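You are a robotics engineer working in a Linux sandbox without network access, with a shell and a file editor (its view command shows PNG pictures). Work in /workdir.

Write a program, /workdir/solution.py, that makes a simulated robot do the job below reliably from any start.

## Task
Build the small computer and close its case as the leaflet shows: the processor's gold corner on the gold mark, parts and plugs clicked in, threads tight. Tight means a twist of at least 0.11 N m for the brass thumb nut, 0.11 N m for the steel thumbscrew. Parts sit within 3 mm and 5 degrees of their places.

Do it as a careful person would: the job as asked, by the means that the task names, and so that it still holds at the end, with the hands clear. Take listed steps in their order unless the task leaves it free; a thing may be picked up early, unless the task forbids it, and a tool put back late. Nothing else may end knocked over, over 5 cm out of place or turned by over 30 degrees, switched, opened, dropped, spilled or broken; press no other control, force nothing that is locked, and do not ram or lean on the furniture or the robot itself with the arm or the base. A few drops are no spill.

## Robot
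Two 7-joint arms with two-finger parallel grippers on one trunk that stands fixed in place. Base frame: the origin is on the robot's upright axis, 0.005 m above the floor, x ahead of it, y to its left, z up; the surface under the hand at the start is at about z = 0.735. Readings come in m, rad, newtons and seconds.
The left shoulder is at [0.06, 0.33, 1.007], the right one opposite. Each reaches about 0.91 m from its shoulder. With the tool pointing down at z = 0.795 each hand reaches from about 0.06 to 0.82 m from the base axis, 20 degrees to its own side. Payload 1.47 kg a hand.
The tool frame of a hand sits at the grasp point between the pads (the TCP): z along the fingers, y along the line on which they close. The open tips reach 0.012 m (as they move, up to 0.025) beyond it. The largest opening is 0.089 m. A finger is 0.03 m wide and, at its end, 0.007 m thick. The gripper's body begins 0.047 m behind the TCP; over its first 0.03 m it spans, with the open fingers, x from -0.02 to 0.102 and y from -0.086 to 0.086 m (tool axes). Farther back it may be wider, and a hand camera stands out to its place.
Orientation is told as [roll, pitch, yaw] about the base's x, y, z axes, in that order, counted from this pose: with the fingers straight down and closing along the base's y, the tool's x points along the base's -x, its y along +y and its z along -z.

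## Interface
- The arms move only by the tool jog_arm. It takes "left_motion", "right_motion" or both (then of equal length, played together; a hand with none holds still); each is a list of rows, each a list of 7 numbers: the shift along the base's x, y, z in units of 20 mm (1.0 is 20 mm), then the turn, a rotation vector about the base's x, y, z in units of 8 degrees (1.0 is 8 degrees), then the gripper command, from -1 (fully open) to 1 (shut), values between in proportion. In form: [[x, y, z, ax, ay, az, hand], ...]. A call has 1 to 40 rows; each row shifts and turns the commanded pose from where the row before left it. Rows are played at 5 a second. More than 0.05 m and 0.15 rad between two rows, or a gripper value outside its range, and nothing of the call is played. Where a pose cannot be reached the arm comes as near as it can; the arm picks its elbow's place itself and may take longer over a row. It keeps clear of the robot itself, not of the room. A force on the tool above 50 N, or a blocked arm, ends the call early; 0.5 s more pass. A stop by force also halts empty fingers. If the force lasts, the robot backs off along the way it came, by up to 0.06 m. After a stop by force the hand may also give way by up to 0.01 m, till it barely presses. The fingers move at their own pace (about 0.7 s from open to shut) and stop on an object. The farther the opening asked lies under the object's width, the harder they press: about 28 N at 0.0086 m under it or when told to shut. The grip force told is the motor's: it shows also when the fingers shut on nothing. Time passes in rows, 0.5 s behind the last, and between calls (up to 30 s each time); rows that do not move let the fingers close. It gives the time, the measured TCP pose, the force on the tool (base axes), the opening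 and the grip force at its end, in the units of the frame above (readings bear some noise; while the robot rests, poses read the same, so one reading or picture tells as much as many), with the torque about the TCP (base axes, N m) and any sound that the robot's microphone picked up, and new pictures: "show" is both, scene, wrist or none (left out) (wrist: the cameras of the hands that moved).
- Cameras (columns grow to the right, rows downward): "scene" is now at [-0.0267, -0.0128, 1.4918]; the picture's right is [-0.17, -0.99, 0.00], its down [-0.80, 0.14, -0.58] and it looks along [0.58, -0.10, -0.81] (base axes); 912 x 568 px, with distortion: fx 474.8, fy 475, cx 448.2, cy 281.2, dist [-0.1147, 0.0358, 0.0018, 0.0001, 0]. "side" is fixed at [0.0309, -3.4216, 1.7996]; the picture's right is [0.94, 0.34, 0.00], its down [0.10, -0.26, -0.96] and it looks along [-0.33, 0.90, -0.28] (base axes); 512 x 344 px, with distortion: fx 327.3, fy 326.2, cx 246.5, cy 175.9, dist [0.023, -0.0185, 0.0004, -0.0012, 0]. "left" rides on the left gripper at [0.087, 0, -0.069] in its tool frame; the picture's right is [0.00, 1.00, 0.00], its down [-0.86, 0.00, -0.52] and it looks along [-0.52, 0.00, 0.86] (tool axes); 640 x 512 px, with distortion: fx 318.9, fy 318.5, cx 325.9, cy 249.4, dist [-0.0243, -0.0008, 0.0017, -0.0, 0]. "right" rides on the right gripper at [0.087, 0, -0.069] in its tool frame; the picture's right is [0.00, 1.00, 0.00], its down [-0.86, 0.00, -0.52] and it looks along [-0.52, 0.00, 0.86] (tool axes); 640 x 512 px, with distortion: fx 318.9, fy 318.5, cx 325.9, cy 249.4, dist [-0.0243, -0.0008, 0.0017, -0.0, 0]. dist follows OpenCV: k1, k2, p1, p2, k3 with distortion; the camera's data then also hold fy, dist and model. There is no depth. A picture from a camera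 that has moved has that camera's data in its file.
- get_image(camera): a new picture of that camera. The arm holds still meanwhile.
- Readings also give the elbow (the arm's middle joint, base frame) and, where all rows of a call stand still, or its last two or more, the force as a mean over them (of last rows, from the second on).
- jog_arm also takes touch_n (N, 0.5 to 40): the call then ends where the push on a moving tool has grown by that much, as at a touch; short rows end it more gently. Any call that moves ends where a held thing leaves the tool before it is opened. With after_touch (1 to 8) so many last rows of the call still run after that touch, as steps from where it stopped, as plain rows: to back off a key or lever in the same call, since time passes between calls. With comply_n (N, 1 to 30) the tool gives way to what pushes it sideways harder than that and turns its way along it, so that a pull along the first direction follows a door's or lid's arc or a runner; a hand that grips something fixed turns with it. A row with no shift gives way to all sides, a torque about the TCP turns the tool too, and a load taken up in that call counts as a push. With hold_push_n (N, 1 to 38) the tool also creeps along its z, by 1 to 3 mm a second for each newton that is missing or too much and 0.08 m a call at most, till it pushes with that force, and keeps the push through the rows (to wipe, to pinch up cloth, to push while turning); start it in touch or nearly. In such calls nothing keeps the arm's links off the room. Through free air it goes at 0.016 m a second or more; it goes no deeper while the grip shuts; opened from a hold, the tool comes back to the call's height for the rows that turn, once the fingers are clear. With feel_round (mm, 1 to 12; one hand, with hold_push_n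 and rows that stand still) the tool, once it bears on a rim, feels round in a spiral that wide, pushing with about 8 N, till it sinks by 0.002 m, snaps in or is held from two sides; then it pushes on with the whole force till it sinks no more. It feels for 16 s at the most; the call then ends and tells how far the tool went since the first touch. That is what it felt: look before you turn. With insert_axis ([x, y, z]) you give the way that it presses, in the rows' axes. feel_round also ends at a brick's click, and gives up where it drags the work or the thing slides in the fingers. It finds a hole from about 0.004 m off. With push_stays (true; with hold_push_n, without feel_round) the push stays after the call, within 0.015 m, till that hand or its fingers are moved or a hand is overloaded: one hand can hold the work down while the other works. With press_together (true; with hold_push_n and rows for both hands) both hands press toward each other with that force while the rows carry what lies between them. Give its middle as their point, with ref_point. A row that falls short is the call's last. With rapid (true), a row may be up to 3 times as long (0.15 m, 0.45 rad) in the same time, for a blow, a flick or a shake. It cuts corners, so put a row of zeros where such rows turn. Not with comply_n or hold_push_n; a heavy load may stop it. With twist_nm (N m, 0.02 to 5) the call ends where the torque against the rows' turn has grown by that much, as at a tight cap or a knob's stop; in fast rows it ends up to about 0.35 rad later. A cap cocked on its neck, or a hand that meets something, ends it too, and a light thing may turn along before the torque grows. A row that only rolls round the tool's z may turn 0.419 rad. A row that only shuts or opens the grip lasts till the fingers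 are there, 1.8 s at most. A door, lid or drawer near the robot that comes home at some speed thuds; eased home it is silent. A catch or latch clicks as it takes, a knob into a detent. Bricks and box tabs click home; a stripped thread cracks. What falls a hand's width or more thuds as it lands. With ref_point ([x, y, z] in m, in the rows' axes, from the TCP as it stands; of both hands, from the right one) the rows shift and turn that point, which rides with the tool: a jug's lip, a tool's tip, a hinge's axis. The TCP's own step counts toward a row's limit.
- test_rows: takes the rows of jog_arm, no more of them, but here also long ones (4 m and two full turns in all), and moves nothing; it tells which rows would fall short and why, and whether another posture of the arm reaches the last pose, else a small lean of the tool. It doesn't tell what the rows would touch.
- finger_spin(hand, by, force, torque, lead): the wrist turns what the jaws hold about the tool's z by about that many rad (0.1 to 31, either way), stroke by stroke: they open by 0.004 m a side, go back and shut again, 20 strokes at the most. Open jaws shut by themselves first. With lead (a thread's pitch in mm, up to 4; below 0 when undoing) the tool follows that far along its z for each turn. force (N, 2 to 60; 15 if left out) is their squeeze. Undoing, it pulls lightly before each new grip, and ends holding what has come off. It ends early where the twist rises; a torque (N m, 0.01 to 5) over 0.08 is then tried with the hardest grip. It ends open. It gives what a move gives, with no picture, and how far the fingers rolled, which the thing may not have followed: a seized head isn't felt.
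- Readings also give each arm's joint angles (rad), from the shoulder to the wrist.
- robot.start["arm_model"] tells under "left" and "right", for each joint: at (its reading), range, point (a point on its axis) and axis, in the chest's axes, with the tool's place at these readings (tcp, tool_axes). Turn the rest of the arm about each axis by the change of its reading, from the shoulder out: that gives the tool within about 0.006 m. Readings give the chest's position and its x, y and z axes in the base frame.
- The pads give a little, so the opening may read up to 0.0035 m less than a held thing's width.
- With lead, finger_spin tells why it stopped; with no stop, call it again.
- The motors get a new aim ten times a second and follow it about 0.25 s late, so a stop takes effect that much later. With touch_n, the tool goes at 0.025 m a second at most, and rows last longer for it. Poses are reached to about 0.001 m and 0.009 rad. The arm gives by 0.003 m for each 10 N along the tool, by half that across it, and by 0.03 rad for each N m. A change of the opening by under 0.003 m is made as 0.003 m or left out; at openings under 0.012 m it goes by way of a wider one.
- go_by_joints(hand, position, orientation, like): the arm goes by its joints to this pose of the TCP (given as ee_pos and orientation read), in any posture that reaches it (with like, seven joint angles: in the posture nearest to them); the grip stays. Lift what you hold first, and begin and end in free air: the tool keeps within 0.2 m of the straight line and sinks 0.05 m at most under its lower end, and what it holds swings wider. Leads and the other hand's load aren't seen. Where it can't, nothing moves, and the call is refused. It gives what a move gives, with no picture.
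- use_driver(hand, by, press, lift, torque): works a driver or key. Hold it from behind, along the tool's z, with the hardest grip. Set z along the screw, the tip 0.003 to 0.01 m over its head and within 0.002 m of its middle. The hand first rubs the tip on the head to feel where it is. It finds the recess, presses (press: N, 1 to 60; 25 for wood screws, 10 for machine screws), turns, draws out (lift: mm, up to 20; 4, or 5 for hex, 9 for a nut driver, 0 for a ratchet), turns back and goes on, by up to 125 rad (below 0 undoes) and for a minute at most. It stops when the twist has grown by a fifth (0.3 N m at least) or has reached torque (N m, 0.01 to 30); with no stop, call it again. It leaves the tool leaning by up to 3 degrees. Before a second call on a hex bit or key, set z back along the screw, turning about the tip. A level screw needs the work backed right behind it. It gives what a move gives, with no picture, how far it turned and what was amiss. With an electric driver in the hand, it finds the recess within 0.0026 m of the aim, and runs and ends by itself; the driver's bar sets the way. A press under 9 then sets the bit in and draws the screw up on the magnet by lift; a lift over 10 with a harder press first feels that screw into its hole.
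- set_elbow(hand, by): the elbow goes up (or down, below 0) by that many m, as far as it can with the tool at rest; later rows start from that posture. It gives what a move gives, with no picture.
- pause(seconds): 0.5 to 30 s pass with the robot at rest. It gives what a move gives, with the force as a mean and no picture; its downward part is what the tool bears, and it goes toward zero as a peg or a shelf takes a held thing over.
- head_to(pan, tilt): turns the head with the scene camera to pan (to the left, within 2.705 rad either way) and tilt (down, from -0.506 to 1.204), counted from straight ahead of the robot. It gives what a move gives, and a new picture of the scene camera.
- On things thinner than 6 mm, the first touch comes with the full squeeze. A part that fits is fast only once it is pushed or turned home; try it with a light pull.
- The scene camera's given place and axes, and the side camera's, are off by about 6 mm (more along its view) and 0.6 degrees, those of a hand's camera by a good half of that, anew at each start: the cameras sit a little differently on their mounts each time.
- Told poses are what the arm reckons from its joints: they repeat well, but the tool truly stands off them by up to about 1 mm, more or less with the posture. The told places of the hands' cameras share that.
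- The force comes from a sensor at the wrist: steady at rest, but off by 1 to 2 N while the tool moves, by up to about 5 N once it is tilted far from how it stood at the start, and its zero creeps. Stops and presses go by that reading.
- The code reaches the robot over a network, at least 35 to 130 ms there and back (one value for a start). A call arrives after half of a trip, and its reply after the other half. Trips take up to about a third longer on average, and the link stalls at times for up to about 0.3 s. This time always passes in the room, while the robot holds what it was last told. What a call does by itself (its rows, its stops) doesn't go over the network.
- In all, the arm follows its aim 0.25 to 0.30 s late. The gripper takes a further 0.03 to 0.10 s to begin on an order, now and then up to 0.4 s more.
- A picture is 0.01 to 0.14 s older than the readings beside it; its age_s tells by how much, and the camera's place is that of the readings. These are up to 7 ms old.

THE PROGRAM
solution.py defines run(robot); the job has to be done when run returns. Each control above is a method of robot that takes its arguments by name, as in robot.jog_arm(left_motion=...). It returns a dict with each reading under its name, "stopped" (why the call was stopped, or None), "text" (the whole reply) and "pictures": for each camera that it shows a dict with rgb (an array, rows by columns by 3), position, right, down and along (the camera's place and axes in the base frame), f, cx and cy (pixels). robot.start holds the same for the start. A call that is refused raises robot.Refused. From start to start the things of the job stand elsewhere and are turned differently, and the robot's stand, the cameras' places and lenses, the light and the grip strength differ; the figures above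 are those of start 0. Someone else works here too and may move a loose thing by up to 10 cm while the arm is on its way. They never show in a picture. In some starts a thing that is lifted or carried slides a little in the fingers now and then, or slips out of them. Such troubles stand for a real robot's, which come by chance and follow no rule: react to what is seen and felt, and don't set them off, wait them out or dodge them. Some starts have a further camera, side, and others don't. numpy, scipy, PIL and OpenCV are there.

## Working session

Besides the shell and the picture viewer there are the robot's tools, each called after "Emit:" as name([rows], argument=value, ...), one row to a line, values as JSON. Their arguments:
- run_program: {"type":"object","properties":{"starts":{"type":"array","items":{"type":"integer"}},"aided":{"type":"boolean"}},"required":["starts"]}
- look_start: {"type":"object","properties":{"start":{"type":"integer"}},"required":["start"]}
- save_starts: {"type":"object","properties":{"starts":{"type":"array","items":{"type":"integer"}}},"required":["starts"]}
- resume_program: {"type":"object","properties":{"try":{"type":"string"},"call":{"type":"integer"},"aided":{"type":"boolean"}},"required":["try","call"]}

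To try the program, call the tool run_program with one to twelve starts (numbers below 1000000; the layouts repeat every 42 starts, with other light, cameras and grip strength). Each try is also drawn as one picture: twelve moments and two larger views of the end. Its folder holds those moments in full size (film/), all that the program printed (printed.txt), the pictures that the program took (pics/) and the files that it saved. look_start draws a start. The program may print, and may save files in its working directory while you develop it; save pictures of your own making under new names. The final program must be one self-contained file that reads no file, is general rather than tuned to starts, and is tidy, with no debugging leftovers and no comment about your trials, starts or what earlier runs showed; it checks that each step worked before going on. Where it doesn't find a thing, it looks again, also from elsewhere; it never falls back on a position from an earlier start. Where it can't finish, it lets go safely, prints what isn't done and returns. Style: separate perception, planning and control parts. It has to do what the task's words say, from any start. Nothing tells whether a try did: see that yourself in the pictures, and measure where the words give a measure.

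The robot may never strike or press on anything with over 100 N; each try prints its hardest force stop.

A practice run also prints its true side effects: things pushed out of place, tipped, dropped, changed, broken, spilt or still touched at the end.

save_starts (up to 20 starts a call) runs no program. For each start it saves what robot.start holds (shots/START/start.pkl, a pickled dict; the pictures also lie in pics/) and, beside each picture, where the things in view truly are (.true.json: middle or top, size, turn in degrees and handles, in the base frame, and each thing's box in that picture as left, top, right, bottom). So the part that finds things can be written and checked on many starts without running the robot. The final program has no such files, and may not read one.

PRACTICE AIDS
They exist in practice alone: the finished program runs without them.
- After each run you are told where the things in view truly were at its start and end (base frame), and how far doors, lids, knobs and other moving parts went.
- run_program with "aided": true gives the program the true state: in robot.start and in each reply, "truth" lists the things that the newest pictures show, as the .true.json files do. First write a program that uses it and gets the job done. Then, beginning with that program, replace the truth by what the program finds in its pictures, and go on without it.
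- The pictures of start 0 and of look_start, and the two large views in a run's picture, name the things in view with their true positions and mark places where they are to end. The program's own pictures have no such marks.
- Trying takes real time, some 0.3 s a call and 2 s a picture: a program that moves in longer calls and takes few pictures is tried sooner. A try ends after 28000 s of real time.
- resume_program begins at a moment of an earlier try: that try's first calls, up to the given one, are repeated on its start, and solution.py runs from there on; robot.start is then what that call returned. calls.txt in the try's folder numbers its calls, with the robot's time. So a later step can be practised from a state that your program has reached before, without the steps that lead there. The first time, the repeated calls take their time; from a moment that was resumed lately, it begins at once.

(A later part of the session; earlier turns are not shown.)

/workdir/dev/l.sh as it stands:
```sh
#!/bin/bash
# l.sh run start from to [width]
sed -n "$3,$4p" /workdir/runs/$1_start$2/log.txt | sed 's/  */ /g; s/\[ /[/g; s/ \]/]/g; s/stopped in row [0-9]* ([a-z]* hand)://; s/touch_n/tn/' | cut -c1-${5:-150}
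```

```bash
cd /workdir; dev/l.sh 035 144 1060 1150 190; grep -n "CARD\|card" src/c2_parts.py src/c1_shapes.py | cut -c1-220
```

```text
 trace [([621, 40], 0.44)]
 #844 t=1516.4 L go_ p [535.9 -26.4 978.7] err [0.4 0.9 -0.1] F [0.8 -0.2 -0.1] w 0.0 q [0.81 0.2 -0.1 1.87 -0.34 0.79 0.93]
 #846 t=1518.4 L go_ p [535.3 108.9 979.] err [-0.2 -1.7 0.2] F [0.9 -0.2 0.4] w 0.0 {'UNLIKE': [-0.22, 0.01, 0.22, -0.0, 0.02, 0.0, -0.01]} q [0.67 -0.05 -0.18 2.19 -0.32 0.67 0.7]
 #848 t=1520.7 L go_ p [639. 42.8 978.9] err [0.1 1.1 0.1] F [0.8 -0.2 0.1] w 0.0 q [0.52 0.35 -0.01 1.68 -0.28 0.78 0.68]
 swept [([613, 49], 0.15), ([592, 55], 0.13), ([603, 42], 0.11)]
search network card (0.48 s0.34 c0.76 p0.47 n442 [594. 54. 755.]) (0.31 s0.24 c0.67 p0.46 n342 [616. 47. 791.]) (0.23 s0.27 c0.33 p0.52 n446 [606. 41. 767.])
 swept [([609, 54], 0.3), ([614, 43], 0.25), ([608, 48], 0.21), ([609, 54], 0.21)]
search network card (0.67 s0.45 c0.72 p0.66 n459 [615. 42. 784.]) (0.30 s0.31 c0.45 p0.42 n715 [609. 56. 790.]) (0.28 s0.24 c0.66 p0.27 n419 [606. 49. 759.])
 settle network card 0.50 0.55 [-5.71 -0.46 -0.59 -0.03 0.08 0.18] [-6.17 0.22 0.36 -0.12 -0.48 0.44]
 pick left 8 cost 9.14 width 1.6 open 5.9 [555.1 49.2 797.2 151.1 29.6 158.5]
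 #850 t=1528.9 L jog p [639.3 41.9 978.8] err [0.4 0.2 -0.] F [1. -0.4 0.] w 6.0 
 #851 t=1532.5 L go_ p [522.6 33.2 869.2] err [-0.7 0. 0.2] F [1. -0.9 -1.6] w 6.0 q [0.8 0.3 -0.04 2.08 -1.02 0.79 -1.85]
 #852 t=1534.5 L jog {'tn': 8} p [523.1 33. 839.1] err [-0.2 -0.2 0.1] F [1.1 -0.9 -1.4] w 6.0 
 follow network card near 0.62 far 0.76 c 0.55 n 68 moved [-0.17 0.45 0.15 -1.66 0.04 -1.18]
 #854 t=1536.1 L jog {'tn': 8} p [534.6 42.5 823.8] err [-0.1 0.3 -0.3] F [0.8 -0.7 -1.4] w 6.0 
 #855 t=1538.7 L jog {'tn': 6} p [555.6 51.7 797.3] err [0.4 0.5 0.2] F [1. -0.9 -1.4] w 6.0 
 #856 t=1539.7 L jog p [555.2 51.3 797.3] err [0. 0.1 0.2] F [0.3 -0.6 -1.2] w 1.5 
 #857 t=1541.7 L jog {'tn': 14} p [552.8 51. 826.6] err [-2.4 -0.2 -0.5] F [-4.7 0.1 -3.9] w 1.5 
 seat cost 0.70 open 14.3 [560.6 70.9 788.6 180. 41.9 171.4]
 #858 t=1542.9 L jog p [555.2 51.6 937.4] err [0. 0.4 0.3] F [0.9 -1. -1.6] w 1.5 
 #859 t=1544.8 L go_ p [561.7 68.3 982.6] err [0.5 0.2 -0.2] F [1.1 -0.7 -1.2] w 1.5 q [-0.08 0.06 0.68 2.12 -0.88 0.65 -1.87]
 #860 t=1546.3 L go_ p [550.7 72.3 924.7] err [-0. -0. -0.2] F [1.1 -0.5 -1.1] w 1.5 q [-0.74 0.23 1.24 2.27 -1.45 0.39 -1.59]
 #861 t=1552.0 L jog {'tn': 8} p [550.4 72.3 805.] err [-0.3 -0.1 0.1] F [0.6 -0.4 -0.9] w 1.5 
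 #862 t=1556.3 R go_ p [603.6 -33.1 921.5] err [-0.2 0.7 -0.3] F [-0.8 0.7 -0.4] w 0.0 q [0.79 0.54 -0.59 1.61 0.96 1.18 2.81]
 watch 
 anchor 0.44 701 [-0.18 -0.79 0.57 -0.02 0.35 -0.09] 0.67 580 [0.98 0.37 0.77 0.14 0.05 0.07]
 follow network card near 0.58 far 0.57 c 0.18 n 258 moved [-1.45 0.28 -2.53 -0.37 5.2 0.45]
 over seat [-14.03 1.38 14.69 0.57 4.94 -0.09]
 #865 t=1558.0 L jog {'tn': 9} p [560.4 70.6 801.5] err [-0.2 0.1 0.4] F [0.7 -0.4 -1.2] w 1.5 
 anchor 0.52 540 [-0.64 -0.2 -0.22 -0.08 -0.16 -0.29] 0.67 609 [-0.09 0.63 0.42 0.11 0.04 0.07]
 follow network card near 0.57 far 0.57 c 0.29 n 242 moved [0.56 0.15 -0.35 0.03 0.07 0.11]
 over seat [-0.82 -0.06 16.91 0.33 0.49 0.06]
 #868 t=1560.0 L jog p [560.8 70.5 795.] err [-0.5 0.1 -0.3] F [1.1 -0.6 -0.9] w 1.5 
 #869 t=1561.8 L jog {'tn': 3} p [560.6 70.7 790.6] err [-0.6 0.3 8.3] F [0.5 -0.1 -1.3] w 1.5  TOUCH 
 down? [-0.56 0.41 5.67 0.03 -0.09 0.13]
 #870 t=1563.2 L jog p [560.3 71. 786.3] err [1.6 -1. 0.7] F [3.7 -1.3 -0.5] w 1.5 
 pressed 7 [2.6 -0.7 0.4] [-0.06 -0.08 -0.09] sank 4.3 over floor 3.3 False
 #871 t=1564.5 L jog p [560. 71. 785.9] err [1.4 -2.1 3.9] F [1. -0.7 6.6] w 1.5 
 pressed 7 [-0.1 -0.1 7.5] [-0.02 -0.51 -0.02] sank 0.4 over floor 2.9 False
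 #872 t=1565.6 L jog p [558.9 71.2 785.5] err [1.4 -2.4 6.4] F [4.4 -2.9 5.7] w 1.5 
 pressed 12 [3.3 -2.3 6.6] [-0.16 -0.52 -0.14] sank 0.4 over floor 2.5 False
 #873 t=1566.6 L jog p [558.4 71.1 785.4] err [1.8 -3.1 11.9] F [1.3 -0.4 -0.5] w 1.5  the force on the tool passed its limit at 50 N (the readings are from after the stop) 
 pressed 17 [0.2 0.2 0.4] [0.04 0.08 -0.01] sank 0.1 over floor 2.4 False
 #874 t=1567.8 L jog p [557.8 71.4 784.8] err [4.2 -3. 13.3] F [0.5 -0.1 1.2] w 1.5  the force on the tool passed its limit at 50 N (the readings are from after the stop) 
 pressed 22 [-0.6 0.5 2.1] [0.02 -0.09 0.01] sank 0.6 over floor 1.8 False
 #875 t=1569.0 L jog p [558.2 71.4 784.8] err [0.4 0. -0.] F [1. -0.4 0.3] w 1.5 
 FELT network card [-3.65 0.52 -1.01 0.29 0.83 -0.27]
 #876 t=1570.4 L jog p [557.9 71.6 784.7] err [1.4 -0.8 3.7] F [-2. 2.2 13.9] w 1.5 
 pressed 7 [-3.1 2.8 14.8] [0.3 1.08 -0.22] sank 0.1 over floor 5.9 False
 #877 t=1571.3 L jog p [557.6 71.7 784.6] err [1.8 -1.6 2.9] F [0.9 -0.2 0.8] w 1.5  the force on the tool passed its limit at 50 N (the readings are from after the stop) 
 pressed 12 [-0.2 0.4 1.7] [0. -0.05 -0.03] sank 0.1 over floor 5.8 False
 #878 t=1572.9 L jog p [558. 71.6 784.1] err [4. -2.5 9.4] F [3. -1.1 15.4] w 1.5 
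 pressed 17 [1.9 -0.5 16.3] [0.06 -0.06 -0.02] sank 0.5 over floor 5.3 False
 #879 t=1574.1 L jog p [558. 71.4 783.4] err [4.2 -3.7 11.9] F [3.4 -1.3 21.1] w 1.5 
 pressed 22 [2.3 -0.7 22.] [0.07 0.42 -0.08] sank 0.7 over floor 4.6 False
 #880 t=1575.3 L jog p [558.4 71.4 782.5] err [4.4 -4.5 13.6] F [2.8 -2.8 23.4] w 1.5 
 pressed 27 [1.7 -2.2 24.3] [0.21 0.5 0.21] sank 0.9 over floor 3.7 False
 #881 t=1576.3 L jog p [552.1 72.7 778.] err [-0.6 -3. 13.3] F [-9.5 3.4 13.4] w 1.5  the force on the tool passed its limit at 104 N (the readings are from after the stop) 
 pressed 32 [-10.6 4. 14.3] [-0.03 -0.45 0.07] sank 4.5 over floor -0.8 False
 #882 t=1577.7 L jog p [557. 72.4 780.6] err [4.9 -0.3 2.6] F [-0.3 0.6 -0.8] w 1.5 
 follow network card near 0.33 far 0.41 c 0.23 n 191 moved [-1.24 0.14 -0.38 0.12 -3.36 -0.27]
 swung 0.57 [7.5 0.84 3.17 0.14 -9.15 0.35]
 follow network card near 0.56 far 0.59 c 0.18 n 282 moved [-0.11 -0.6 0.1 1.18 -0.74 0.05]
 #885 t=1580.5 L jog {'tn': 5} p [557.1 72.4 789.8] err [5. -0.3 3.5] F [-0.3 -0.2 -1.5] w 1.5 
 #886 t=1581.7 L jog p [557.2 71.9 790.6] err [0.1 -0.5 0.8] F [-7.1 2.6 -2.3] w 1.5 
FAILED <run_path>.Failed: the network card did not click in
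PART network card cpu 182
 #887 t=1582.9 L jog {'tn': 14} p [557.5 71.2 800.3] err [0.3 -1.2 0.5] F [-5.5 0.8 -3.4] w 1.5 
 seat cost 0.63 open 14.3 [563.4 70.6 786.8 178.6 31.1 170.7]
 #888 t=1587.4 R go_ p [399.8 -429.7 1130.1] err [-0.2 0.3 0.1] F [0.2 0.4 0.1] w 0.0 q [-0.21 -0.39 -0.06 1.96 -0.02 1.58 -0.27]
 #889 t=1588.6 L jog p [562.8 71.3 902.6] err [5.7 -1.1 2.8] F [0.9 -0.1 -1.3] w 1.5 
 #890 t=1590.4 L go_ p [553. 72.3 923.6] err [-0.5 0.2 0.4] F [0.8 -0.4 -0.8] w 1.5 q [-0.41 0.16 0.93 2.23 -0.84 0.42 -2.11]
 #891 t=1596.0 L jog {'tn': 8} p [553.4 71.7 802.8] err [-0.1 -0.4 -0.3] F [0.9 -0.1 -0.7] w 1.5 
 #892 t=1600.3 R go_ p [604.1 -33.4 921.3] err [-0.2 0.6 -0.2] F [-0.4 0.6 0.] w 0.0 q [0.8 0.55 -0.61 1.61 0.97 1.19 2.8]
 watch 
 anchor 0.52 765 [-1.84 -0.08 0.05 0.05 0.34 0.5] 0.65 599 [-1.35 0.82 0.57 0.09 -0. 0.53]
 follow network card near 0.55 far 0.59 c 0.16 n 265 moved [-0.04 1.16 -0.27 -1.31 1.6 0.73]
 over seat [-7.87 1.4 15.21 1.43 1.15 -0.23]
 #895 t=1602.0 L jog {'tn': 9} p [561.8 70.2 802.6] err [0.2 -0.1 -0.1] F [0.8 -0.1 -0.4] w 1.5 
 anchor 0.53 785 [-0.88 -0.49 -0.06 0.11 0.35 0.25] 0.67 609 [-0.62 0.74 0.46 0.09 0.04 0.3]
 follow network card near 0.57 far 0.58 c 0.18 n 251 moved [-0.12 -0.38 0.05 0.06 0.16 -0.22]
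 over seat [-0.03 -0.41 15.89 -0.27 0.33 -0.15]
 #898 t=1603.9 L jog p [560.7 70.9 796.4] err [-0.1 0.1 -0.2] F [0.7 -0.4 -0.6] w 1.5 
 #899 t=1606.6 L jog {'tn': 3} p [560.7 71.1 786.6] err [-0.1 0.2 3.1] F [0.9 -0.1 0.1] w 1.5  TOUCH 
 down? [-0.02 0.23 0.48 0.17 -0.19 -0.09]
 #900 t=1608.0 L jog p [560.8 71.2 786.4] err [1.5 -1.2 4.1] F [-0.7 0.4 5.8] w 1.5 
 pressed 7 [-1.4 0.8 6.4] [-0.05 -0.18 -0.02] sank 0.2 over floor 2.1 False
 #901 t=1609.4 L jog p [560.1 71.3 786.1] err [2.9 -2.2 8.1] F [1.6 -0.1 10.2] w 1.5 
 pressed 12 [0.9 0.3 10.8] [-0.1 -0.41 -0.03] sank 0.3 over floor 1.8 False
 #902 t=1610.8 L jog p [559.7 71.5 784.5] err [3.4 -3.4 10.6] F [1.1 -0.5 13.4] w 1.5 
 pressed 17 [0.4 -0.1 14.] [-0.11 -0.56 -0.04] sank 1.6 over floor 0.2 False
src/c2_parts.py:149:                 home=("card holder", shift_mm(0, place, 4.5)), evidence=(30, 0, 0, 0),
src/c2_parts.py:155:def cards():
src/c2_parts.py:156:    return [Part(f"{name} card", shape, ((90, -8.7), (-90, -0.7), (0, 90)),
src/c2_parts.py:157:                 home=("card holder", shift_mm(0, place, 4.5)),
src/c2_parts.py:162:            for name, shape, y, place in (("sound", SOUND_CARD, 111, -60), ("network", NETWORK_CARD, 151, -14))]
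src/c2_parts.py:221:    return [processor(), cooler(), *thumb_nuts(), clock_cell(), heat_sink(), *memory_modules(), *cards(), case_fan(),
src/c1_shapes.py:52:def card_rack_shape():
src/c1_shapes.py:61:def card_shape(colour, port_colour, tab):
src/c1_shapes.py:93:CASE, TRAY, CARD_RACK, FAN = case_shape(), tray_shape(), card_rack_shape(), fan_shape()
src/c1_shapes.py:104:PROCESSOR = Shape.of(box(40, 40, (0, 1.9), CARD_GREEN), box(37, 37, (1.9, 4.8), (185, 182, 185)))
src/c1_shapes.py:113:SOUND_CARD, NETWORK_CARD = card_shape((140, 35, 35), BLACK, 21), card_shape(CARD_GREEN, STEEL, 35)
```

```bash
cd /workdir; cat src/c2_parts.py | cut -c1-200
```

```text
@dataclass(eq=False)
class Grip:
    """A pose of the tool in a part's frame, the width between the pads, and the side that the tool slants in from."""
    T: np.ndarray
    width: float
    cost: float = 0.0
    slant: tuple = (0, 0, 0)

    def backed(self, distance):
        return shift(*distance * unit(self.slant - self.T[:3, 2])) @ self.T


@dataclass(eq=False)
class Thing:
    name: str
    shape: Shape
    tilts: tuple = ((0, 0),)     # for each face that it can lie on: the degrees by which it is tipped about x, then y
    twins: tuple = (np.eye(4),)  # the turns that leave it looking the same
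    T: np.ndarray = None

    def __post_init__(self):
        self.bounds = self.shape.bounds()
        hard = HOOD_BULK if self.shape is HOOD else self.shape[self.shape.hard]
        self.bulk = hard if len(hard) < 5 else self.bounds
        self.middle, self.size = self.bounds.centre[0], self.bounds.radius[0]
        self.rests = [self.tipped(*tilt) for tilt in self.tilts]
        self.misses = []  # the poses at which the fingers did not get hold of it

    @property
    def placed(self):
        return self.shape.at(self.T)

    @property
    def centre(self):
        return apply(self.T, self.middle)

    def tipped(self, about_x, about_y):
        """The pose in which it touches a level, with its middle over the origin."""
        T = turn(Y * about_y * DEG) @ turn(X * about_x * DEG) @ shift(*-self.middle)
        return shift(z=-self.shape.at(T).corners()[:, 2].min()) @ T

    def slant(self, T, poses):
        """By how much a pose is tipped against the nearest of some others."""
        return np.arccos(min(1, np.max(np.array(poses)[:, 2, :3] @ np.array(self.twins)[:, :3, :3] @ T[2, :3])))

    def leanings(self):
        """A spread of the poses that it can take only by leaning on something."""
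        poses = list(self.rests)
        for T in itertools.starmap(self.tipped, itertools.product(range(0, 180, 10), range(0, 360, 10))):
            if self.slant(T, poses) > 26 * DEG:
                poses.append(T)
        return poses[len(self.rests):]


@dataclass(eq=False)
class Part(Thing):
    seat: np.ndarray = None      # where it belongs, in the case's frame
    depth: float = 0.0           # how far above its seat it meets the rim
    standoff: float = 0.0        # how far in front of its seat it is brought down, to keep off the rear wall
    drop: float = 0.0            # how far above its seat the fingers may have to let it go
    rest: float = 0.0            # how far above its seat it rests until it is clicked in or screwed down
    most: float = 42             # the hardest push that is tried for its click, in newtons
    threaded: bool = False       # whether it is screwed down
    grips: tuple = ()            # grips that can seat it
    spare_grips: tuple = ()      # grips that can only lift it
    presses: tuple = ()          # ways of setting the finger tips on its top
    home: tuple = None           # the name of the thing that holds it, and its pose there
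    origin: tuple = None         # the home that it was taken from, and may have slipped back into
    berth: np.ndarray = None     # for a plug on its lead: where it can lie, in the case's frame
    meeting: np.ndarray = None   # for a plug: where it changes hands, in the case's frame
    detour: tuple = None         # for a plug: by how many mm its way bends, to clear the case and keep the lead slack
    astray: bool = False         # whether it has left the place where it was last seen
    evidence: tuple = 0          # how much speaks for each of the ways round that only its markings tell apart
    engaged: bool = False        # whether it was found to be on its thread already
    attempts: int = 0
    seated: bool = False

    @property
    def has_lead(self):
        return self.meeting is not None

    @property
    def clicks(self):
        return self.rest > 0 and not self.threaded


def pinch(tips, along, closing, width, cost=0.0, slant=(0, 0, 0)):
    """The two grips, one for each side of the camera, that put the finger tips at a point (mm)."""
    tcp = np.array(tips) * MM - along * tip_reach(width * MM)
    return [Grip(facing(along, side * np.cross(closing, along), tcp), width * MM, cost, slant) for side in (1, -1)]


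def top_pinch(tips, closing, width, slant=(0, 0, 0)):
    """Grips from straight above, and leaning ones that let the arm reach further."""
    ways = [(-Z, 0)] + [(unit(side * np.cross(closing, Z) - Z), 0.4) for side in (-0.4, 0.4)]
    return [grip for along, cost in ways for grip in pinch(tips + (8 + 3 * cost) * Z + 8 * along, along, closing, width, cost, slant)]


def turns(count, axis=Z, height=0):
    return [shift_mm(z=height) @ turn(axis * 2 * np.pi * k / count) @ shift_mm(z=-height) for k in range(count)]


UPRIGHT, OVERTURNED, ON_SIDES = (0, 0), (180, 0), ((90, 0), (-90, 0))
FAN_TURNS = [face @ side for face in turns(2) for side in turns(4, X, 30)]
CELL_TURNS = [face @ side for face in turns(2) for side in turns(12, X, 10)]


def processor():
    by_sides = pinch((0, 0, 1.1), -Z, Y, 38) + pinch((0, 0, 1.1), -Z, X, 38)
    leaning = pinch((11, 0, 6.2), -bearing(180, 20), Y, 38, 3)
    by_corners = [grip for z in (2, 3.5) for azimuth in (45, 135)
                  for grip in pinch((0, 0, z), -Z, bearing(azimuth), 55.5, z)]
    return Part("processor", PROCESSOR, (UPRIGHT, OVERTURNED), home=("tray", shift_mm(z=16)),
                seat=shift_mm(-2.8, 54, 21.7), depth=3.2 * MM, drop=4 * MM, grips=by_sides + leaning + by_corners)


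def cooler():
    return Part("cooler", COOLER, (UPRIGHT, OVERTURNED, (90, 0)), twins=turns(2),
                seat=shift_mm(-3, 53.8, 27), depth=12.2 * MM,
                grips=top_pinch(24 * Z, Y, 58) + pinch((0, 0, 24), -Z, X, 58, 0.3))


def thumb_nuts():
    return [Part(f"{name} thumb nut", NUT, ((0, 82.7), OVERTURNED), twins=turns(12),
                 seat=shift_mm(x, y, 29.7), depth=10.9 * MM, rest=5 * MM, threaded=True,
                 grips=pinch((0, 0, 39.5), -Z, Y, 18) + pinch((6.5, 0, 43), -bearing(180, 15), Y, 18, 1),
                 spare_grips=(pinch((3, 0, 18), X, Y, 8) + pinch((2.5, 0, 2), bearing(0, 97.3), Y, 8, 0.3)
                              + pinch((5, 0, 52), X, Y, 18, 0.3)))
            for name, (x, y) in zip(("rear", "front"), STUD_PLACES)]


def clock_cell():
    return Part("clock cell", CELL, ((0, 90),), twins=turns(2), home=("tray", shift_mm(0, -57, 4)),
                seat=shift_mm(-86, 77, 15.5), depth=8.2 * MM, rest=3.5 * MM, most=27,
                grips=pinch((0, 0, 11.5), -Z, X, 3.2) + pinch((0, 0, 15), -Z, X, 3.2, 1),
                spare_grips=pinch((1.6, 0, -2), X, Y, 20, 1))


def heat_sink():
    return Part("heat sink", HEAT_SINK, (UPRIGHT, OVERTURNED, (90, 0), (0, 90)), twins=turns(2),
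                seat=shift_mm(-60, 130, 17), depth=3.3 * MM, rest=1.5 * MM,
                grips=[grip for aside in (0, 12) for way in (Y, X)
                       for grip in pinch(8 * Z + aside * np.cross(way, Z), -Z, way, 32, aside / 6)],
                presses=pinch((0, 0, 19.7), -Z, X, 0))


def memory_modules():
    return [Part(f"{name} memory module", MEMORY, (*ON_SIDES, OVERTURNED),
                 home=("card holder", shift_mm(0, place, 4.5)), evidence=(30, 0, 0, 0),
                 seat=shift_mm(-2.9, y + 0.25, 15.3), depth=18.2 * MM, rest=3.7 * MM,
                 grips=top_pinch(19 * Z, Y, 6.8), presses=pinch((0, 0, 34), -Z, X, 0) + pinch((0, 0, 34), -Z, Y, 0))
            for name, y, place in (("left", 2, 25), ("right", -22, 63))]


def cards():
    return [Part(f"{name} card", shape, ((90, -8.7), (-90, -0.7), (0, 90)),
                 home=("card holder", shift_mm(0, place, 4.5)),
                 seat=shift_mm(62, y, 16), depth=8.3 * MM, rest=1.5 * MM, standoff=10 * MM,
                 grips=[grip for x, z, lean in ((-2, 48, 0), (0, 49, 14), (2, 50, 25))
                        for grip in pinch((x, 0, z), -bearing(180, lean), Y, 1.6, lean / 10)],
                 spare_grips=pinch((-30, 0, 30), X, Y, 1.6, 0.5), presses=pinch((-2, 0, 64.3), -Z, X, 0))
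            for name, shape, y, place in (("sound", SOUND_CARD, 111, -60), ("network", NETWORK_CARD, 151, -14))]


def case_fan():
    return Part("case fan", FAN, ((0, -90), UPRIGHT),
                seat=shift_mm(99.7, 28, 50), depth=24 * MM, rest=1.5 * MM, standoff=8 * MM,
                grips=[grip for x, z, lean in ((-13, 45, 5), (-11, 43, 17), (-9, 42, 30))
                       for grip in pinch((x, 0, z), -bearing(180, lean), Y, 60, lean / 60)],
                spare_grips=[Grip(way @ grip.T, grip.width)
                             for way in FAN_TURNS for grip in pinch((-2, 0, 24), -X, Y, 60)],
                presses=pinch((-4, 0, 60), -Z, Y, 0) + pinch((-3, 0, 61), -bearing(180, 10), X, 0))


def plug(name, shape, socket, berth, meeting, detour, **ways_to_hold):
    """A plug that lies on the power supply; the places are in mm."""
    berth = shift_mm(*berth) @ turn(X * -90 * DEG)
    return Part(name, shape, ON_SIDES, home=("case", berth), berth=berth,
                meeting=shift_mm(*meeting) @ turn(X * -55 * DEG), detour=detour,
                seat=shift_mm(*socket, 17.3), depth=9.4 * MM, rest=3.7 * MM, **ways_to_hold)


def data_plug():
    return plug("data plug", DATA_PLUG, (-60, -50), (6.5, -159, 49.3), (-54, -115, 67), (12, 0, 1),
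                grips=top_pinch((-10, 0, 19), Y, 8.3, -0.7 * X),
                spare_grips=pinch((0, 2.2, 0), Y, X, 15.7) + pinch((0, -0.8, 2), Y, X, 15.7, 4))


def power_plug():
    deep, shallow = (top_pinch((-4, 0, z), Y, 10.6, -0.7 * X) for z in (14.5, 17))
    return plug("power plug", POWER_PLUG, (22.2, -48.6), (57, -159, 50.7), (20, -115, 62), (2, 0, 7),
                grips=deep[:2] + shallow[2:],
                spare_grips=(pinch((31, 3.3, 14.6), Y, Z, 29.3)
                             + pinch((33, 1.8, 14.6), unit(Y + 0.14 * X), Z, 29.3, 2.5)))


def disks():
    return [Part(f"{name} disk", DISK, ((0, 90),), twins=turns(2), home=("disk holder", shift_mm(place, 0, 5)),
                 seat=shift_mm(x, y, 11.8), depth=36.2 * MM, rest=1.5 * MM,
                 grips=top_pinch(78 * Z, X, 7), presses=pinch((0, 0, 100), -Z, Y, 0))
            for name, (x, y), place in zip(("rear", "middle", "front"), BAY_PLACES, (-40, 0, 40))]


def case_hood():
    return Part("hood", HOOD, seat=shift_mm(2, 2, 5), depth=118 * MM, grips=top_pinch((-10, 0, 128), X, 17.4))


def thumbscrews():
    bites = (0, 13.5, 0, 0), (0, 17.3, 0, 0.2), (0, 18.5, 0, 0.8), (6.5, 18, 26, 1), (6.5, 20.5, 26, 1.5)
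    return [Part(f"{name} thumbscrew", SCREW, ((0, 90), (0, 59), OVERTURNED), twins=turns(12),
                 seat=shift_mm(x, y, 115), depth=8.3 * MM, rest=3.9 * MM, threaded=True,
                 grips=[grip for x, z, lean, cost in bites
                        for grip in pinch((x, 0, z), -bearing(180, lean), Y, 18, cost)],
                 spare_grips=(pinch((6, 0, 0.3), X, Y, 18) + pinch((4, 0, 26), X, Y, 18) + pinch((0, 0, 7), Z, Y, 3.5)
                              + pinch((4, 0, -8.7), X, Y, 3.5) + pinch((10, 0, 20), bearing(0, 121), Y, 18)))
            for name, (x, y) in zip(("left", "right"), SCREW_PLACES)]


def parts_in_order():
    """The parts in the order of the leaflet."""
    return [processor(), cooler(), *thumb_nuts(), clock_cell(), heat_sink(), *memory_modules(), *cards(), case_fan(),
            data_plug(), power_plug(), *disks(), case_hood(), *thumbscrews()]
```

```bash
cd /workdir; for f in runs/0{22,25,27,31,33,35}_start*/log.txt; do awk -v f=$f '/^PART/{p=$2" "$3} /passed its limit/{getline n; match($0,/limit at [0-9]+/); s=$0; match(s,/limit at [0-9]+/); print substr(f,6,13), p, substr(s,RSTART,RLENGTH), (s ~ /snap/ ? "SNAP":""), "|", substr(n,1,40)}' $f; done | sed 's/  */ /g' | head -70
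```

```text
025_start72/l sound card limit at 50 | FAILED <run_path>.Failed: the left hand 
025_start72/l sound card limit at 50 | FAILED <run_path>.Failed: the left hand 
031_start107/ processor cpu limit at 50 | #74 t=165.8 R jog {'touch_n': 14} 
033_start131/ left thumbscrew limit at 54 | FAILED <run_path>.Failed: the right hand
033_start131/ left thumbscrew limit at 53 | FAILED <run_path>.Failed: the right hand
033_start131/ left thumbscrew limit at 50 | FAILED <run_path>.Failed: the right hand
033_start131/ left thumbscrew limit at 59 | FAILED <run_path>.Failed: the left hand 
033_start131/ left thumbscrew limit at 60 | FAILED <run_path>.Failed: the right hand
033_start131/ left thumbscrew limit at 50 | FAILED <run_path>.Failed: the right hand
033_start131/ left thumbscrew limit at 50 | FAILED <run_path>.Failed: the right hand
033_start131/ left thumbscrew limit at 109 | FAILED <run_path>.Failed: the left hand 
033_start131/ left thumbscrew limit at 177 | FAILED <run_path>.Failed: the left hand 
033_start131/ left thumbscrew limit at 50 | FAILED <run_path>.Failed: the left hand 
033_start131/ left thumbscrew limit at 109 | FAILED <run_path>.Failed: the left hand 
033_start131/ left thumbscrew limit at 171 | FAILED <run_path>.Failed: the left hand 
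035_start138/ processor cpu limit at 50 | #72 t=159.6 R jog {'touch_n': 14} 
035_start144/ network card limit at 50 | pressed 17 [0.2 0.2 0.4] [ 0.04 0.0
035_start144/ network card limit at 50 | pressed 22 [-0.6 0.5 2.1] [ 0.02 -
035_start144/ network card limit at 50 | pressed 12 [-0.2 0.4 1.7] [ 0. -
035_start144/ network card limit at 104 | pressed 32 [-10.6 4. 14.3] [-0.0awk: fatal: cannot open file `runs/022_start*/log.txt' for reading: No such file or directory
```

```bash
cd /workdir; OMP_NUM_THREADS=1 python3 dev/t_refused.py
```

```text
020_start20 532 left 7-4:332 13-4:342 12-4:343 | 7-4:332 12-4:345 13-4:346
020_start24 267 left 13-4:322 12-4:339 0-4:349 | 13-4:327 12-4:341 7-4:351
020_start26 853 right 16-2:392 8-2:396 1-2:407 | 16-2:394 8-2:399 1-2:411
020_start26 907 right 16-2:474 15-2:497 20-2:506 | 16-2:472 15-2:497 20-2:506
020_start26 951 right 16-2:472 15-2:496 8-2:502 | 16-2:473 15-2:497 20-2:506
020_start30 65 right 9-19:87 9-18:89 8-20:93 | 9-19:88 8-19:91 9-18:92
020_start31 680 right 11-8:50 8-10:58 8-20:59 | 11-8:51 8-10:58 8-20:59
033_start112 1100 right 15-18:94 14-18:94 14-17:100 | 14-18:98 15-18:99 15-19:105
033_start132 2018 left 6-4:70 9-3:73 1-4:89 | 9-3:63 6-4:70 6-3:91
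033_start132 2064 left 9-3:65 6-4:102 1-4:104 | 9-3:51 1-3:91 8-3:93
035_start139 125 left 9-7:-55 10-6:-25 9-11:-21 | 9-7:-68 10-6:-36 9-11:-29
035_start139 177 left 9-7:-55 10-6:-26 9-11:-21 | 9-7:-60 10-6:-32 9-11:-25
035_start145 248 left 6-3:66 7-4:81 17-16:84 | 6-3:62 7-4:79 1-3:91
035_start145 299 right 3-6:78 2-9:101 4-7:102 | 3-6:81 2-9:102 4-7:106
```

```bash
cd /workdir; grep -n "passed its limit" runs/033_start131/log.txt | cut -c1-200 | sed 's/  */ /g'; grep -c REFUSED runs/03[135]_start*/log.txt | grep -v ":0" | tr '\n' ' '
```

```text
1831: #1464 t=2608.3 R jog p [445.1 90.4 872.5] err [16.5 1.6 51.6] F [-0.4 0.1 1.9] w 21.8 stopped in row 3 (right hand): the force on the tool passed its limit at 54 N (the readings are fr
1873: #1508 t=2690.9 R jog p [420.8 53.3 841.6] err [-0.6 -0.5 20.8] F [-0.6 0.3 0.2] w 15.7 stopped in row 3 (right hand): the force on the tool passed its limit at 53 N (the readings are fr
1879: #1511 t=2703.3 R jog p [421.9 53.4 842.6] err [ 0.5 -0.4 21.8] F [-1.3 -1.4 1.5] w 15.7 stopped in row 3 (right hand): the force on the tool passed its limit at 50 N (the readings are fr
1926: #1559 t=2793.0 L jog p [412.1 81.3 841.5] err [ 1.4 -2. 25. ] F [-2.6 3.3 5.3] w 35.8 stopped in row 2 (left hand): the force on the tool passed its limit at 59 N (the readings are fro
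2072: #1721 t=3049.3 R jog p [425.5 51.7 844.8] err [-0.1 -0.5 26.4] F [ 0.4 -0.8 0.9] w 9.6 stopped in row 3 (right hand): the force on the tool passed its limit at 60 N (the readings are fro
2158: #1813 t=3200.1 R jog p [419. 90.2 843.1] err [-0.8 -1.1 22.2] F [-0.2 0.3 -0.1] w 20.8 stopped in row 3 (right hand): the force on the tool passed its limit at 50 N (the readings are fr
2355: #2026 t=3543.8 R jog p [420.8 52.9 841.2] err [-0.9 -0.3 20.3] F [ 0. -0.7 0.6] w 15.7 stopped in row 3 (right hand): the force on the tool passed its limit at 50 N (the readings are fr
2437: #2114 t=3683.8 L jog p [423.5 87.3 849. ] err [ 7.9 0. 27.7] F [-10.9 -1.9 8.1] w 42.2 stopped in row 3 (left hand): the force on the tool passed its limit at 109 N (the readings are
2443: #2117 t=3696.2 L jog p [423.3 85. 848.5] err [ 7.7 -2.3 27.2] F [-8.1 -0.2 7. ] w 46.4 stopped in row 3 (left hand): the force on the tool passed its limit at 177 N (the readings are fr
2449: #2120 t=3708.4 L jog p [437.9 87.6 866.6] err [22.3 0.3 45.3] F [2.6 1.1 6.6] w 38.7 stopped in row 3 (left hand): the force on the tool passed its limit at 50 N (the readings are from a
2455: #2123 t=3720.8 L jog p [417.4 84.2 847.4] err [ 1.8 -3.1 26.1] F [-18.9 -0.1 9.4] w 43.2 stopped in row 3 (left hand): the force on the tool passed its limit at 109 N (the readings are
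2461: #2126 t=3732.5 L jog p [421.4 85.8 848.2] err [ 5.8 -1.5 26.9] F [-9.8 0.7 7.2] w 46.1 stopped in row 3 (left hand): the force on the tool passed its limit at 171 N (the readings are fr
runs/031_start104/log.txt:2 runs/031_start105/log.txt:1 runs/031_start108/log.txt:1 runs/033_start112/log.txt:5 runs/033_start113/log.txt:1 runs/033_start114/log.txt:1 runs/033_start129/log.txt:1 runs/033_start131/log.txt:1 runs/033_start132/log.txt:82 runs/035_start139/log.txt:10 runs/035_start143/log.txt:1 runs/035_start145/log.txt:75 
```

```bash
cd /workdir; dev/l.sh 035 139 108 135 330; echo; dev/l.sh 035 145 225 252 260
```

```text
 orient processor [0 0 0 0] [6.27 0. 0. 0.]
 #70 t=154.1 R jog {'tn': 8} p [331.7 189.5 823.3] err [-0.5 0.2 -0.5] F [-0.4 0.1 0.5] w 56.0 
 #71 t=156.7 R jog {'tn': 6} p [332.9 189.7 788.9] err [0.7 0.4 0.1] F [-0.2 0.2 0.4] w 56.3 
 #72 t=157.9 R jog p [332.1 189.1 789.3] err [-0.1 -0.2 0.5] F [-0.2 0.3 1.8] w 37.6 
 #73 t=159.9 R jog {'tn': 14} p [332.3 189.1 819.1] err [0.1 -0.2 0.3] F [-0.3 0.2 -0.2] w 37.6 
 seat cost 0.02 open 55.9 [509.1 112.2 795. -180. -0.1 12.4]
 #74 t=160.7 R jog p [331.7 189. 838.2] err [-0.5 -0.3 -0.6] F [0.1 0.2 -0.1] w 37.6 
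 #75 t=161.8 R go_ p [331.9 188.7 878.3] err [0.3 0.2 0.7] F [-0.1 0.3 0.5] w 37.6 q [0.87 0.48 0.26 1.67 -0.14 1. 0.99]
 #76 t=163.0 R go_ p [509.1 112.7 855.8] err [-0. 0.5 -0.4] F [-0.4 0.2 0.] w 37.6 q [0.71 0.65 0.09 1.44 -0.06 1.04 0.59]
 #77 t=165.8 R jog {'tn': 8} p [509.4 112.4 806.2] err [0.3 0.2 -0.] F [0. 0.2 0.] w 37.6 
 #78 t=169.8 L go_ p [289.6 286.1 1046.6] err [0.4 0. -0.4] F [0.7 0.9 -0.8] w 0.0 q [0.07 -0.87 0.55 2.55 -0.29 1.51 -1.54]
 #79 t=171.9 L go_ p [384.3 190. 936.9] err [0.1 -0.2 -0.6] F [2.2 -0.7 0.5] w 0.0 q [0.84 -0.45 0.08 2.81 -1.25 1.05 -2.65]
REFUSED left go_by_joints [0.84 -0.45 0.08 2.81 -1.25 1.05 -2.65] {'hand': array('left', dtype='<U4'), 'position': array([0.44, 0.08, 0.86]), 'orientation': array([0. , -0. , 0.22]), 'like': array([0.39, 0.11, 0.2 , 2.25, -0.03, 0.78, -2.31])} [0.838, -0.45, 0.079, 2.812, -1.255, 1.049, -2.648] [0.712, 0.716, 0.086, 1.492, -0.07
 #80 t=173.6 L go_ p [387.7 150.7 883.8] err [0.3 -0.7 -0.2] F [0.7 0.2 0.2] w 0.0 q [0.62 -0.17 0.13 2.53 -0.65 0.92 -2.48]
REFUSED left go_by_joints [0.62 -0.17 0.13 2.53 -0.65 0.92 -2.48] {'hand': array('left', dtype='<U4'), 'position': array([0.44, 0.08, 0.86]), 'orientation': array([0. , -0. , 0.22]), 'like': array([0.39, 0.11, 0.2 , 2.25, -0.03, 0.78, -2.31])} [0.623, -0.169, 0.129, 2.531, -0.646, 0.915, -2.478] [0.712, 0.716, 0.086, 1.494, -0.0
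REFUSED left go_by_joints [0.62 -0.17 0.13 2.53 -0.65 0.92 -2.48] {'hand': array('left', dtype='<U4'), 'position': array([0.41, 0.11, 0.87]), 'orientation': array([0.24, -0.09, -0.17]), 'like': array([0.51, -0.03, 0.16, 2.39, -0.34, 0.85, -2.4])} [0.623, -0.169, 0.129, 2.531, -0.646, 0.915, -2.478] [0.712, 0.716, 0.086, 1.494, -
 #81 t=174.7 L go_ p [394.9 133.5 874.1] err [0.4 -0.1 -0.2] F [0.1 0.2 -0.2] w 0.0 q [0.61 -0.09 0.1 2.46 -0.5 0.89 -2.43]
REFUSED left go_by_joints [0.61 -0.09 0.1 2.46 -0.5 0.89 -2.43] {'hand': array('left', dtype='<U4'), 'position': array([0.41, 0.11, 0.87]), 'orientation': array([0.24, -0.09, -0.17]), 'like': array([0.51, -0.03, 0.16, 2.39, -0.34, 0.85, -2.4])} [0.611, -0.094, 0.101, 2.456, -0.501, 0.888, -2.428] [0.712, 0.716, 0.086, 1.492, -0.
REFUSED left go_by_joints [0.61 -0.09 0.1 2.46 -0.5 0.89 -2.43] {'hand': array('left', dtype='<U4'), 'position': array([0.4 , 0.12, 0.87]), 'orientation': array([0.31, -0.1 , -0.26]), 'like': array([0.56, -0.06, 0.13, 2.42, -0.42, 0.87, -2.41])} [0.611, -0.094, 0.101, 2.456, -0.501, 0.888, -2.428] [0.712, 0.716, 0.086, 1.492, -0
FAILED Refused: it found no way there; nothing moved

The above exception was the direct cause of the following exception:

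<run_path>.Refusal: the robot refused a move: it found no way there; nothing moved

During handling of the above exception, another exception occurred:

Refused: it found no way there; nothing moved

 #162 t=311.4 L jog p [394. 157.5 848.9] err [-0. -0. 0.] F [-0.4 0.4 0.1] w 19.6 
 #163 t=312.8 L jog p [438.4 235.4 912.6] err [-0.5 0.6 -0.4] F [0.1 0.2 -0.4] w 19.6 
 seat cost 0.74 open 35.9 [478.9 -8.2 824.3 180. 0. 90.]
 #164 t=315.9 L go_ p [400.3 339.9 1130.3] err [0.3 -0.1 0.3] F [-0.1 0.6 0.1] w 19.6 q [-0.12 -0.44 0.07 2. 0.03 1.58 -0.06]
 #165 t=317.6 R go_ p [416.5 49.9 943.5] err [-0.2 -0.1 0.8] F [-1.3 -1.5 0.2] w 18.0 q [0.26 0.27 0.39 1.85 0.43 1.16 -0.84]
 #166 t=319.1 R go_ p [479.1 -8.2 893.4] err [0.2 -0.1 0.2] F [-0.3 0.3 -0.5] w 18.0 q [0.23 0.29 0.46 1.92 -0.15 0.96 -0.81]
 #167 t=321.9 R jog {'tn': 8} p [478.6 -8.4 842.9] err [-0.3 -0.2 -0.3] F [-0.2 0.2 -0.3] w 18.0 
 #168 t=322.9 L jog p [400.5 339.7 1130.] err [0.5 -0.3 0.] F [0. 0.5 -0.2] w 0.0 
 #169 t=325.4 L go_ p [354.2 281.2 1038.5] err [-0.1 -0.1 -0.2] F [-0.3 0.7 -0.1] w 0.0 q [0.68 -0.52 -0.09 2.37 -0.53 1.55 -0.15]
 #170 t=328.5 L go_ p [198.8 15.3 807.8] err [-0.6 0.3 0.4] F [-0.1 0.4 0.1] w 0.0 q [0.98 -0.09 0.23 2.67 -0.18 0.59 1.9]
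 #171 t=334.2 L go_ p [345.6 -61.5 879.4] err [0.1 -0.6 0.] F [-0.3 0.5 -0.3] w 0.0 q [1.42 0.38 -0.09 2.05 -1. 1.29 -2.47]
 watch 
 anchor 0.58 1572 [0.09 0.15 0.3 0.03 -0.11 0.05] 0.68 1741 [-0.03 0.05 -0.52 0.03 0.02 -0.02]
 follow rear thumb nut near 0.61 far 0.61 c 0.26 n 162 moved [-0.3 0.07 0.28 0.1 0.45 -0.]
 over seat [0.1 0.17 18.34 0.32 -0.68 0.07]
 #174 t=336.2 R jog p [478.5 -7.7 837.8] err [-0.3 0. 0.3] F [-0.1 0.2 -0.4] w 18.0 
 #175 t=338.5 R jog {'tn': 3} p [478.8 -8.1 829.2] err [-0. -0.4 8.] F [-0.3 0. 0.2] w 18.0  TOUCH 
 down? [-0.33 -0.06 4.65 -0.08 -0.05 -0.05]
 FELT rear thumb nut [-0.33 -0.06 4.65 -0.08 -0.05 -0.05]
REFUSED left go_by_joints [1.42 0.37 -0.09 2.05 -1. 1.29 -2.47] {'hand': array('left', dtype='<U4'), 'position': array([0.27, -0.1 , 0.93]), 'orientation': array([-0.8 , -0.73, 1.48]), 'like': array([0.58, 0.75, 1.22, 1.85, -1.33, 2.02, 0.1])} [1.424, 0.374, -
 #176 t=341.3 L go_ p [290.9 -78.9 861.6] err [0.3 0. -0.] F [0.3 0.5 0.2] w 0.0 q [1.01 0.56 0.55 1.95 -1.16 1.65 -1.19]
REFUSED left go_by_joints [1.01 0.56 0.55 1.95 -1.16 1.65 -1.19] {'hand': array('left', dtype='<U4'), 'position': array([0.27, -0.1 , 0.93]), 'orientation': array([-0.8 , -0.73, 1.48]), 'like': array([0.58, 0.75, 1.22, 1.85, -1.33, 2.02, 0.1])} [1.012, 0.559, 
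REFUSED left go_by_joints [1.01 0.56 0.55 1.95 -1.16 1.65 -1.19] {'hand': array('left', dtype='<U4'), 'position': array([0.27, -0.09, 0.88]), 'orientation': array([0.04, -1.09, 0.43]), 'like': array([0.8 , 0.66, 0.89, 1.9 , -1.24, 1.83, -0.54])} [1.012, 0.559,
REFUSED left go_by_joints [1.01 0.56 0.55 1.95 -1.16 1.65 -1.19] {'hand': array('left', dtype='<U4'), 'position': array([0.28, -0.09, 0.87]), 'orientation': array([0.59, -1. , -0.19]), 'like': array([0.9 , 0.61, 0.72, 1.92, -1.2 , 1.74, -0.87])} [1.012, 0.559,
REFUSED left go_by_joints [1.01 0.56 0.55 1.95 -1.16 1.65 -1.19] {'hand': array('left', dtype='<U4'), 'position': array([0.28, -0.08, 0.86]), 'orientation': array([0.76, -0.9 , -0.4]), 'like': array([0.96, 0.58, 0.64, 1.94, -1.18, 1.69, -1.03])} [1.012, 0.559,
FAILED Refused: it found no way there; nothing moved

The above exception was the direct cause of the following exception:
```

```bash
cd /workdir; grep -v "^$\|exception\|^Refused\|^<run\|^REFUSED" runs/035_start145/log.txt | sed -n '243,262p' | sed 's/  */ /g' | cut -c1-220; grep -n "def obstacles" -A16 src/f_scene.py | cut -c1-220; grep -n "def is_on_thread" -A6 src/f_scene.py; grep -n "ROBOT" src/*.py | cut -c1-260; grep -n "swing(" src/*.py | cut -c1-160
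```

```text
 FELT rear thumb nut [-0.33 -0.06 4.65 -0.08 -0.05 -0.05]
 #176 t=341.3 L go_ p [290.9 -78.9 861.6] err [ 0.3 0. -0. ] F [0.3 0.5 0.2] w 0.0 q [ 1.01 0.56 0.55 1.95 -1.16 1.65 -1.19]
FAILED Refused: it found no way there; nothing moved
PART rear thumb nut cpu 83
 #177 t=342.8 R jog {'touch_n': 14} p [480.1 -5.9 834.5] err [ 1.3 2.2 -4.7] F [-0.2 1.1 5.9] w 18.0 stopped in row 2 (right hand): TOUCH 
 #178 t=343.8 R jog p [480. -6. 834.5] err [1.2 2.1 5.3] F [-0.1 2.3 12.4] w 18.0 
 #179 t=345.2 R jog p [479.9 -6.2 834.6] err [1.1 1.9 5.4] F [ 0. 0.3 -0.1] w 26.9 
 #180 t=348.3 R jog {'touch_n': 7} p [477.1 -10.1 879.1] err [-1.4 -2.5 -5.1] F [-0.1 0.2 0. ] w 26.9 
FAILED <run_path>.Failed: the rear thumb nut is caught
PART rear thumb nut cpu 83
 #181 t=349.1 R jog p [476.9 -10.4 889.5] err [-1.7 -2.8 -4.7] F [ 0. 0.2 -0.1] w 26.9 
 #182 t=350.2 R go_ p [490.3 -41.3 904.7] err [-0.3 -0.1 -0.4] F [ 0. 0.5 -0.1] w 26.9 q [ 0.2 0.25 0.43 1.94 -0.15 0.99 -0.76]
FAILED Refused: it found no way there; nothing moved
PART rear thumb nut cpu 83
FAILED Refused: it found no way there; nothing moved
PART rear thumb nut cpu 83
FAILED Refused: it found no way there; nothing moved
PART rear thumb nut cpu 83
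FAILED Refused: it found no way there; nothing moved
PART rear thumb nut cpu 83
60:    def obstacles(self, *without):
61-        """Coarse boxes for the arms to keep off; until the case is found, room for any layout."""
62-        if self.case.T is None:
63-            walls = [WALLS[:1].at(flat_pose(x, 0.5, 0.7, yaw * DEG)) for x, yaw in ((0.1, 16), (0.65, -16))]
64-            unknown = Shape.of(box((150, 2000), 3000, (0, 900), GREY), box((720, 2000), 3000, (0, 1010), GREY))
65-            return Shape.join([TRUNK, *walls, unknown])
66-        boxes = [TRUNK, WALLS.at(self.bench.T), CASE_BULK.at(self.case.T)]
67-        if self.hood.T is None or self.disk_rack.T is None:
68-            boxes.append(BENCH.at(self.bench.T @ shift(z=0.16)))
69-        return Shape.join(boxes + [thing.bulk.at(thing.T) for thing in self.located(self.case, *without)
70-                                   if thing.T[2, 3] < self.level + 0.06 or thing is self.hood])
71-
72-    def finger_obstacles(self, part, graze):
73-        """All that the fingers must keep off when they handle a part, less the depth by which they may graze it."""
74-        shape = Shape.join([self.scenery(part, self.bench), Shape.join([BENCH, WALLS]).at(self.bench.T @ shift_mm(z=-1))])
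75-        shape.half -= graze
76-        return shape
46:    def is_on_thread(self, part):
47-        return part.threaded and self.is_in_place(part, 0.008, 0.4)
48-
49-    def laden(self, thing):
50-        """The shape of a thing with the parts that it holds, and the scenery round them."""
51-        held = self.held_by(thing)
52-        return Shape.join([thing.shape, *(part.shape.at(part.home[1]) for part in held)]), self.scenery(thing, *held)
src/r_hand.py:124:    def swing(self, *route, halvings=4):
src/r_hand.py:137:                self.swing((start + joints) / 2, joints, halvings=halvings - 1)
src/s_skills.py:71:            hand.swing(*route)
src/s_skills.py:93:            hand.swing(*self.planner.route(hand, [self.planner.parking(hand)]) or ())
src/s_skills.py:104:        hand.swing(*route)
src/s_skills.py:196:                hand.swing(*route)
src/s_skills.py:450:        watcher.swing(*self.planner.route_to_watch(hand))
```

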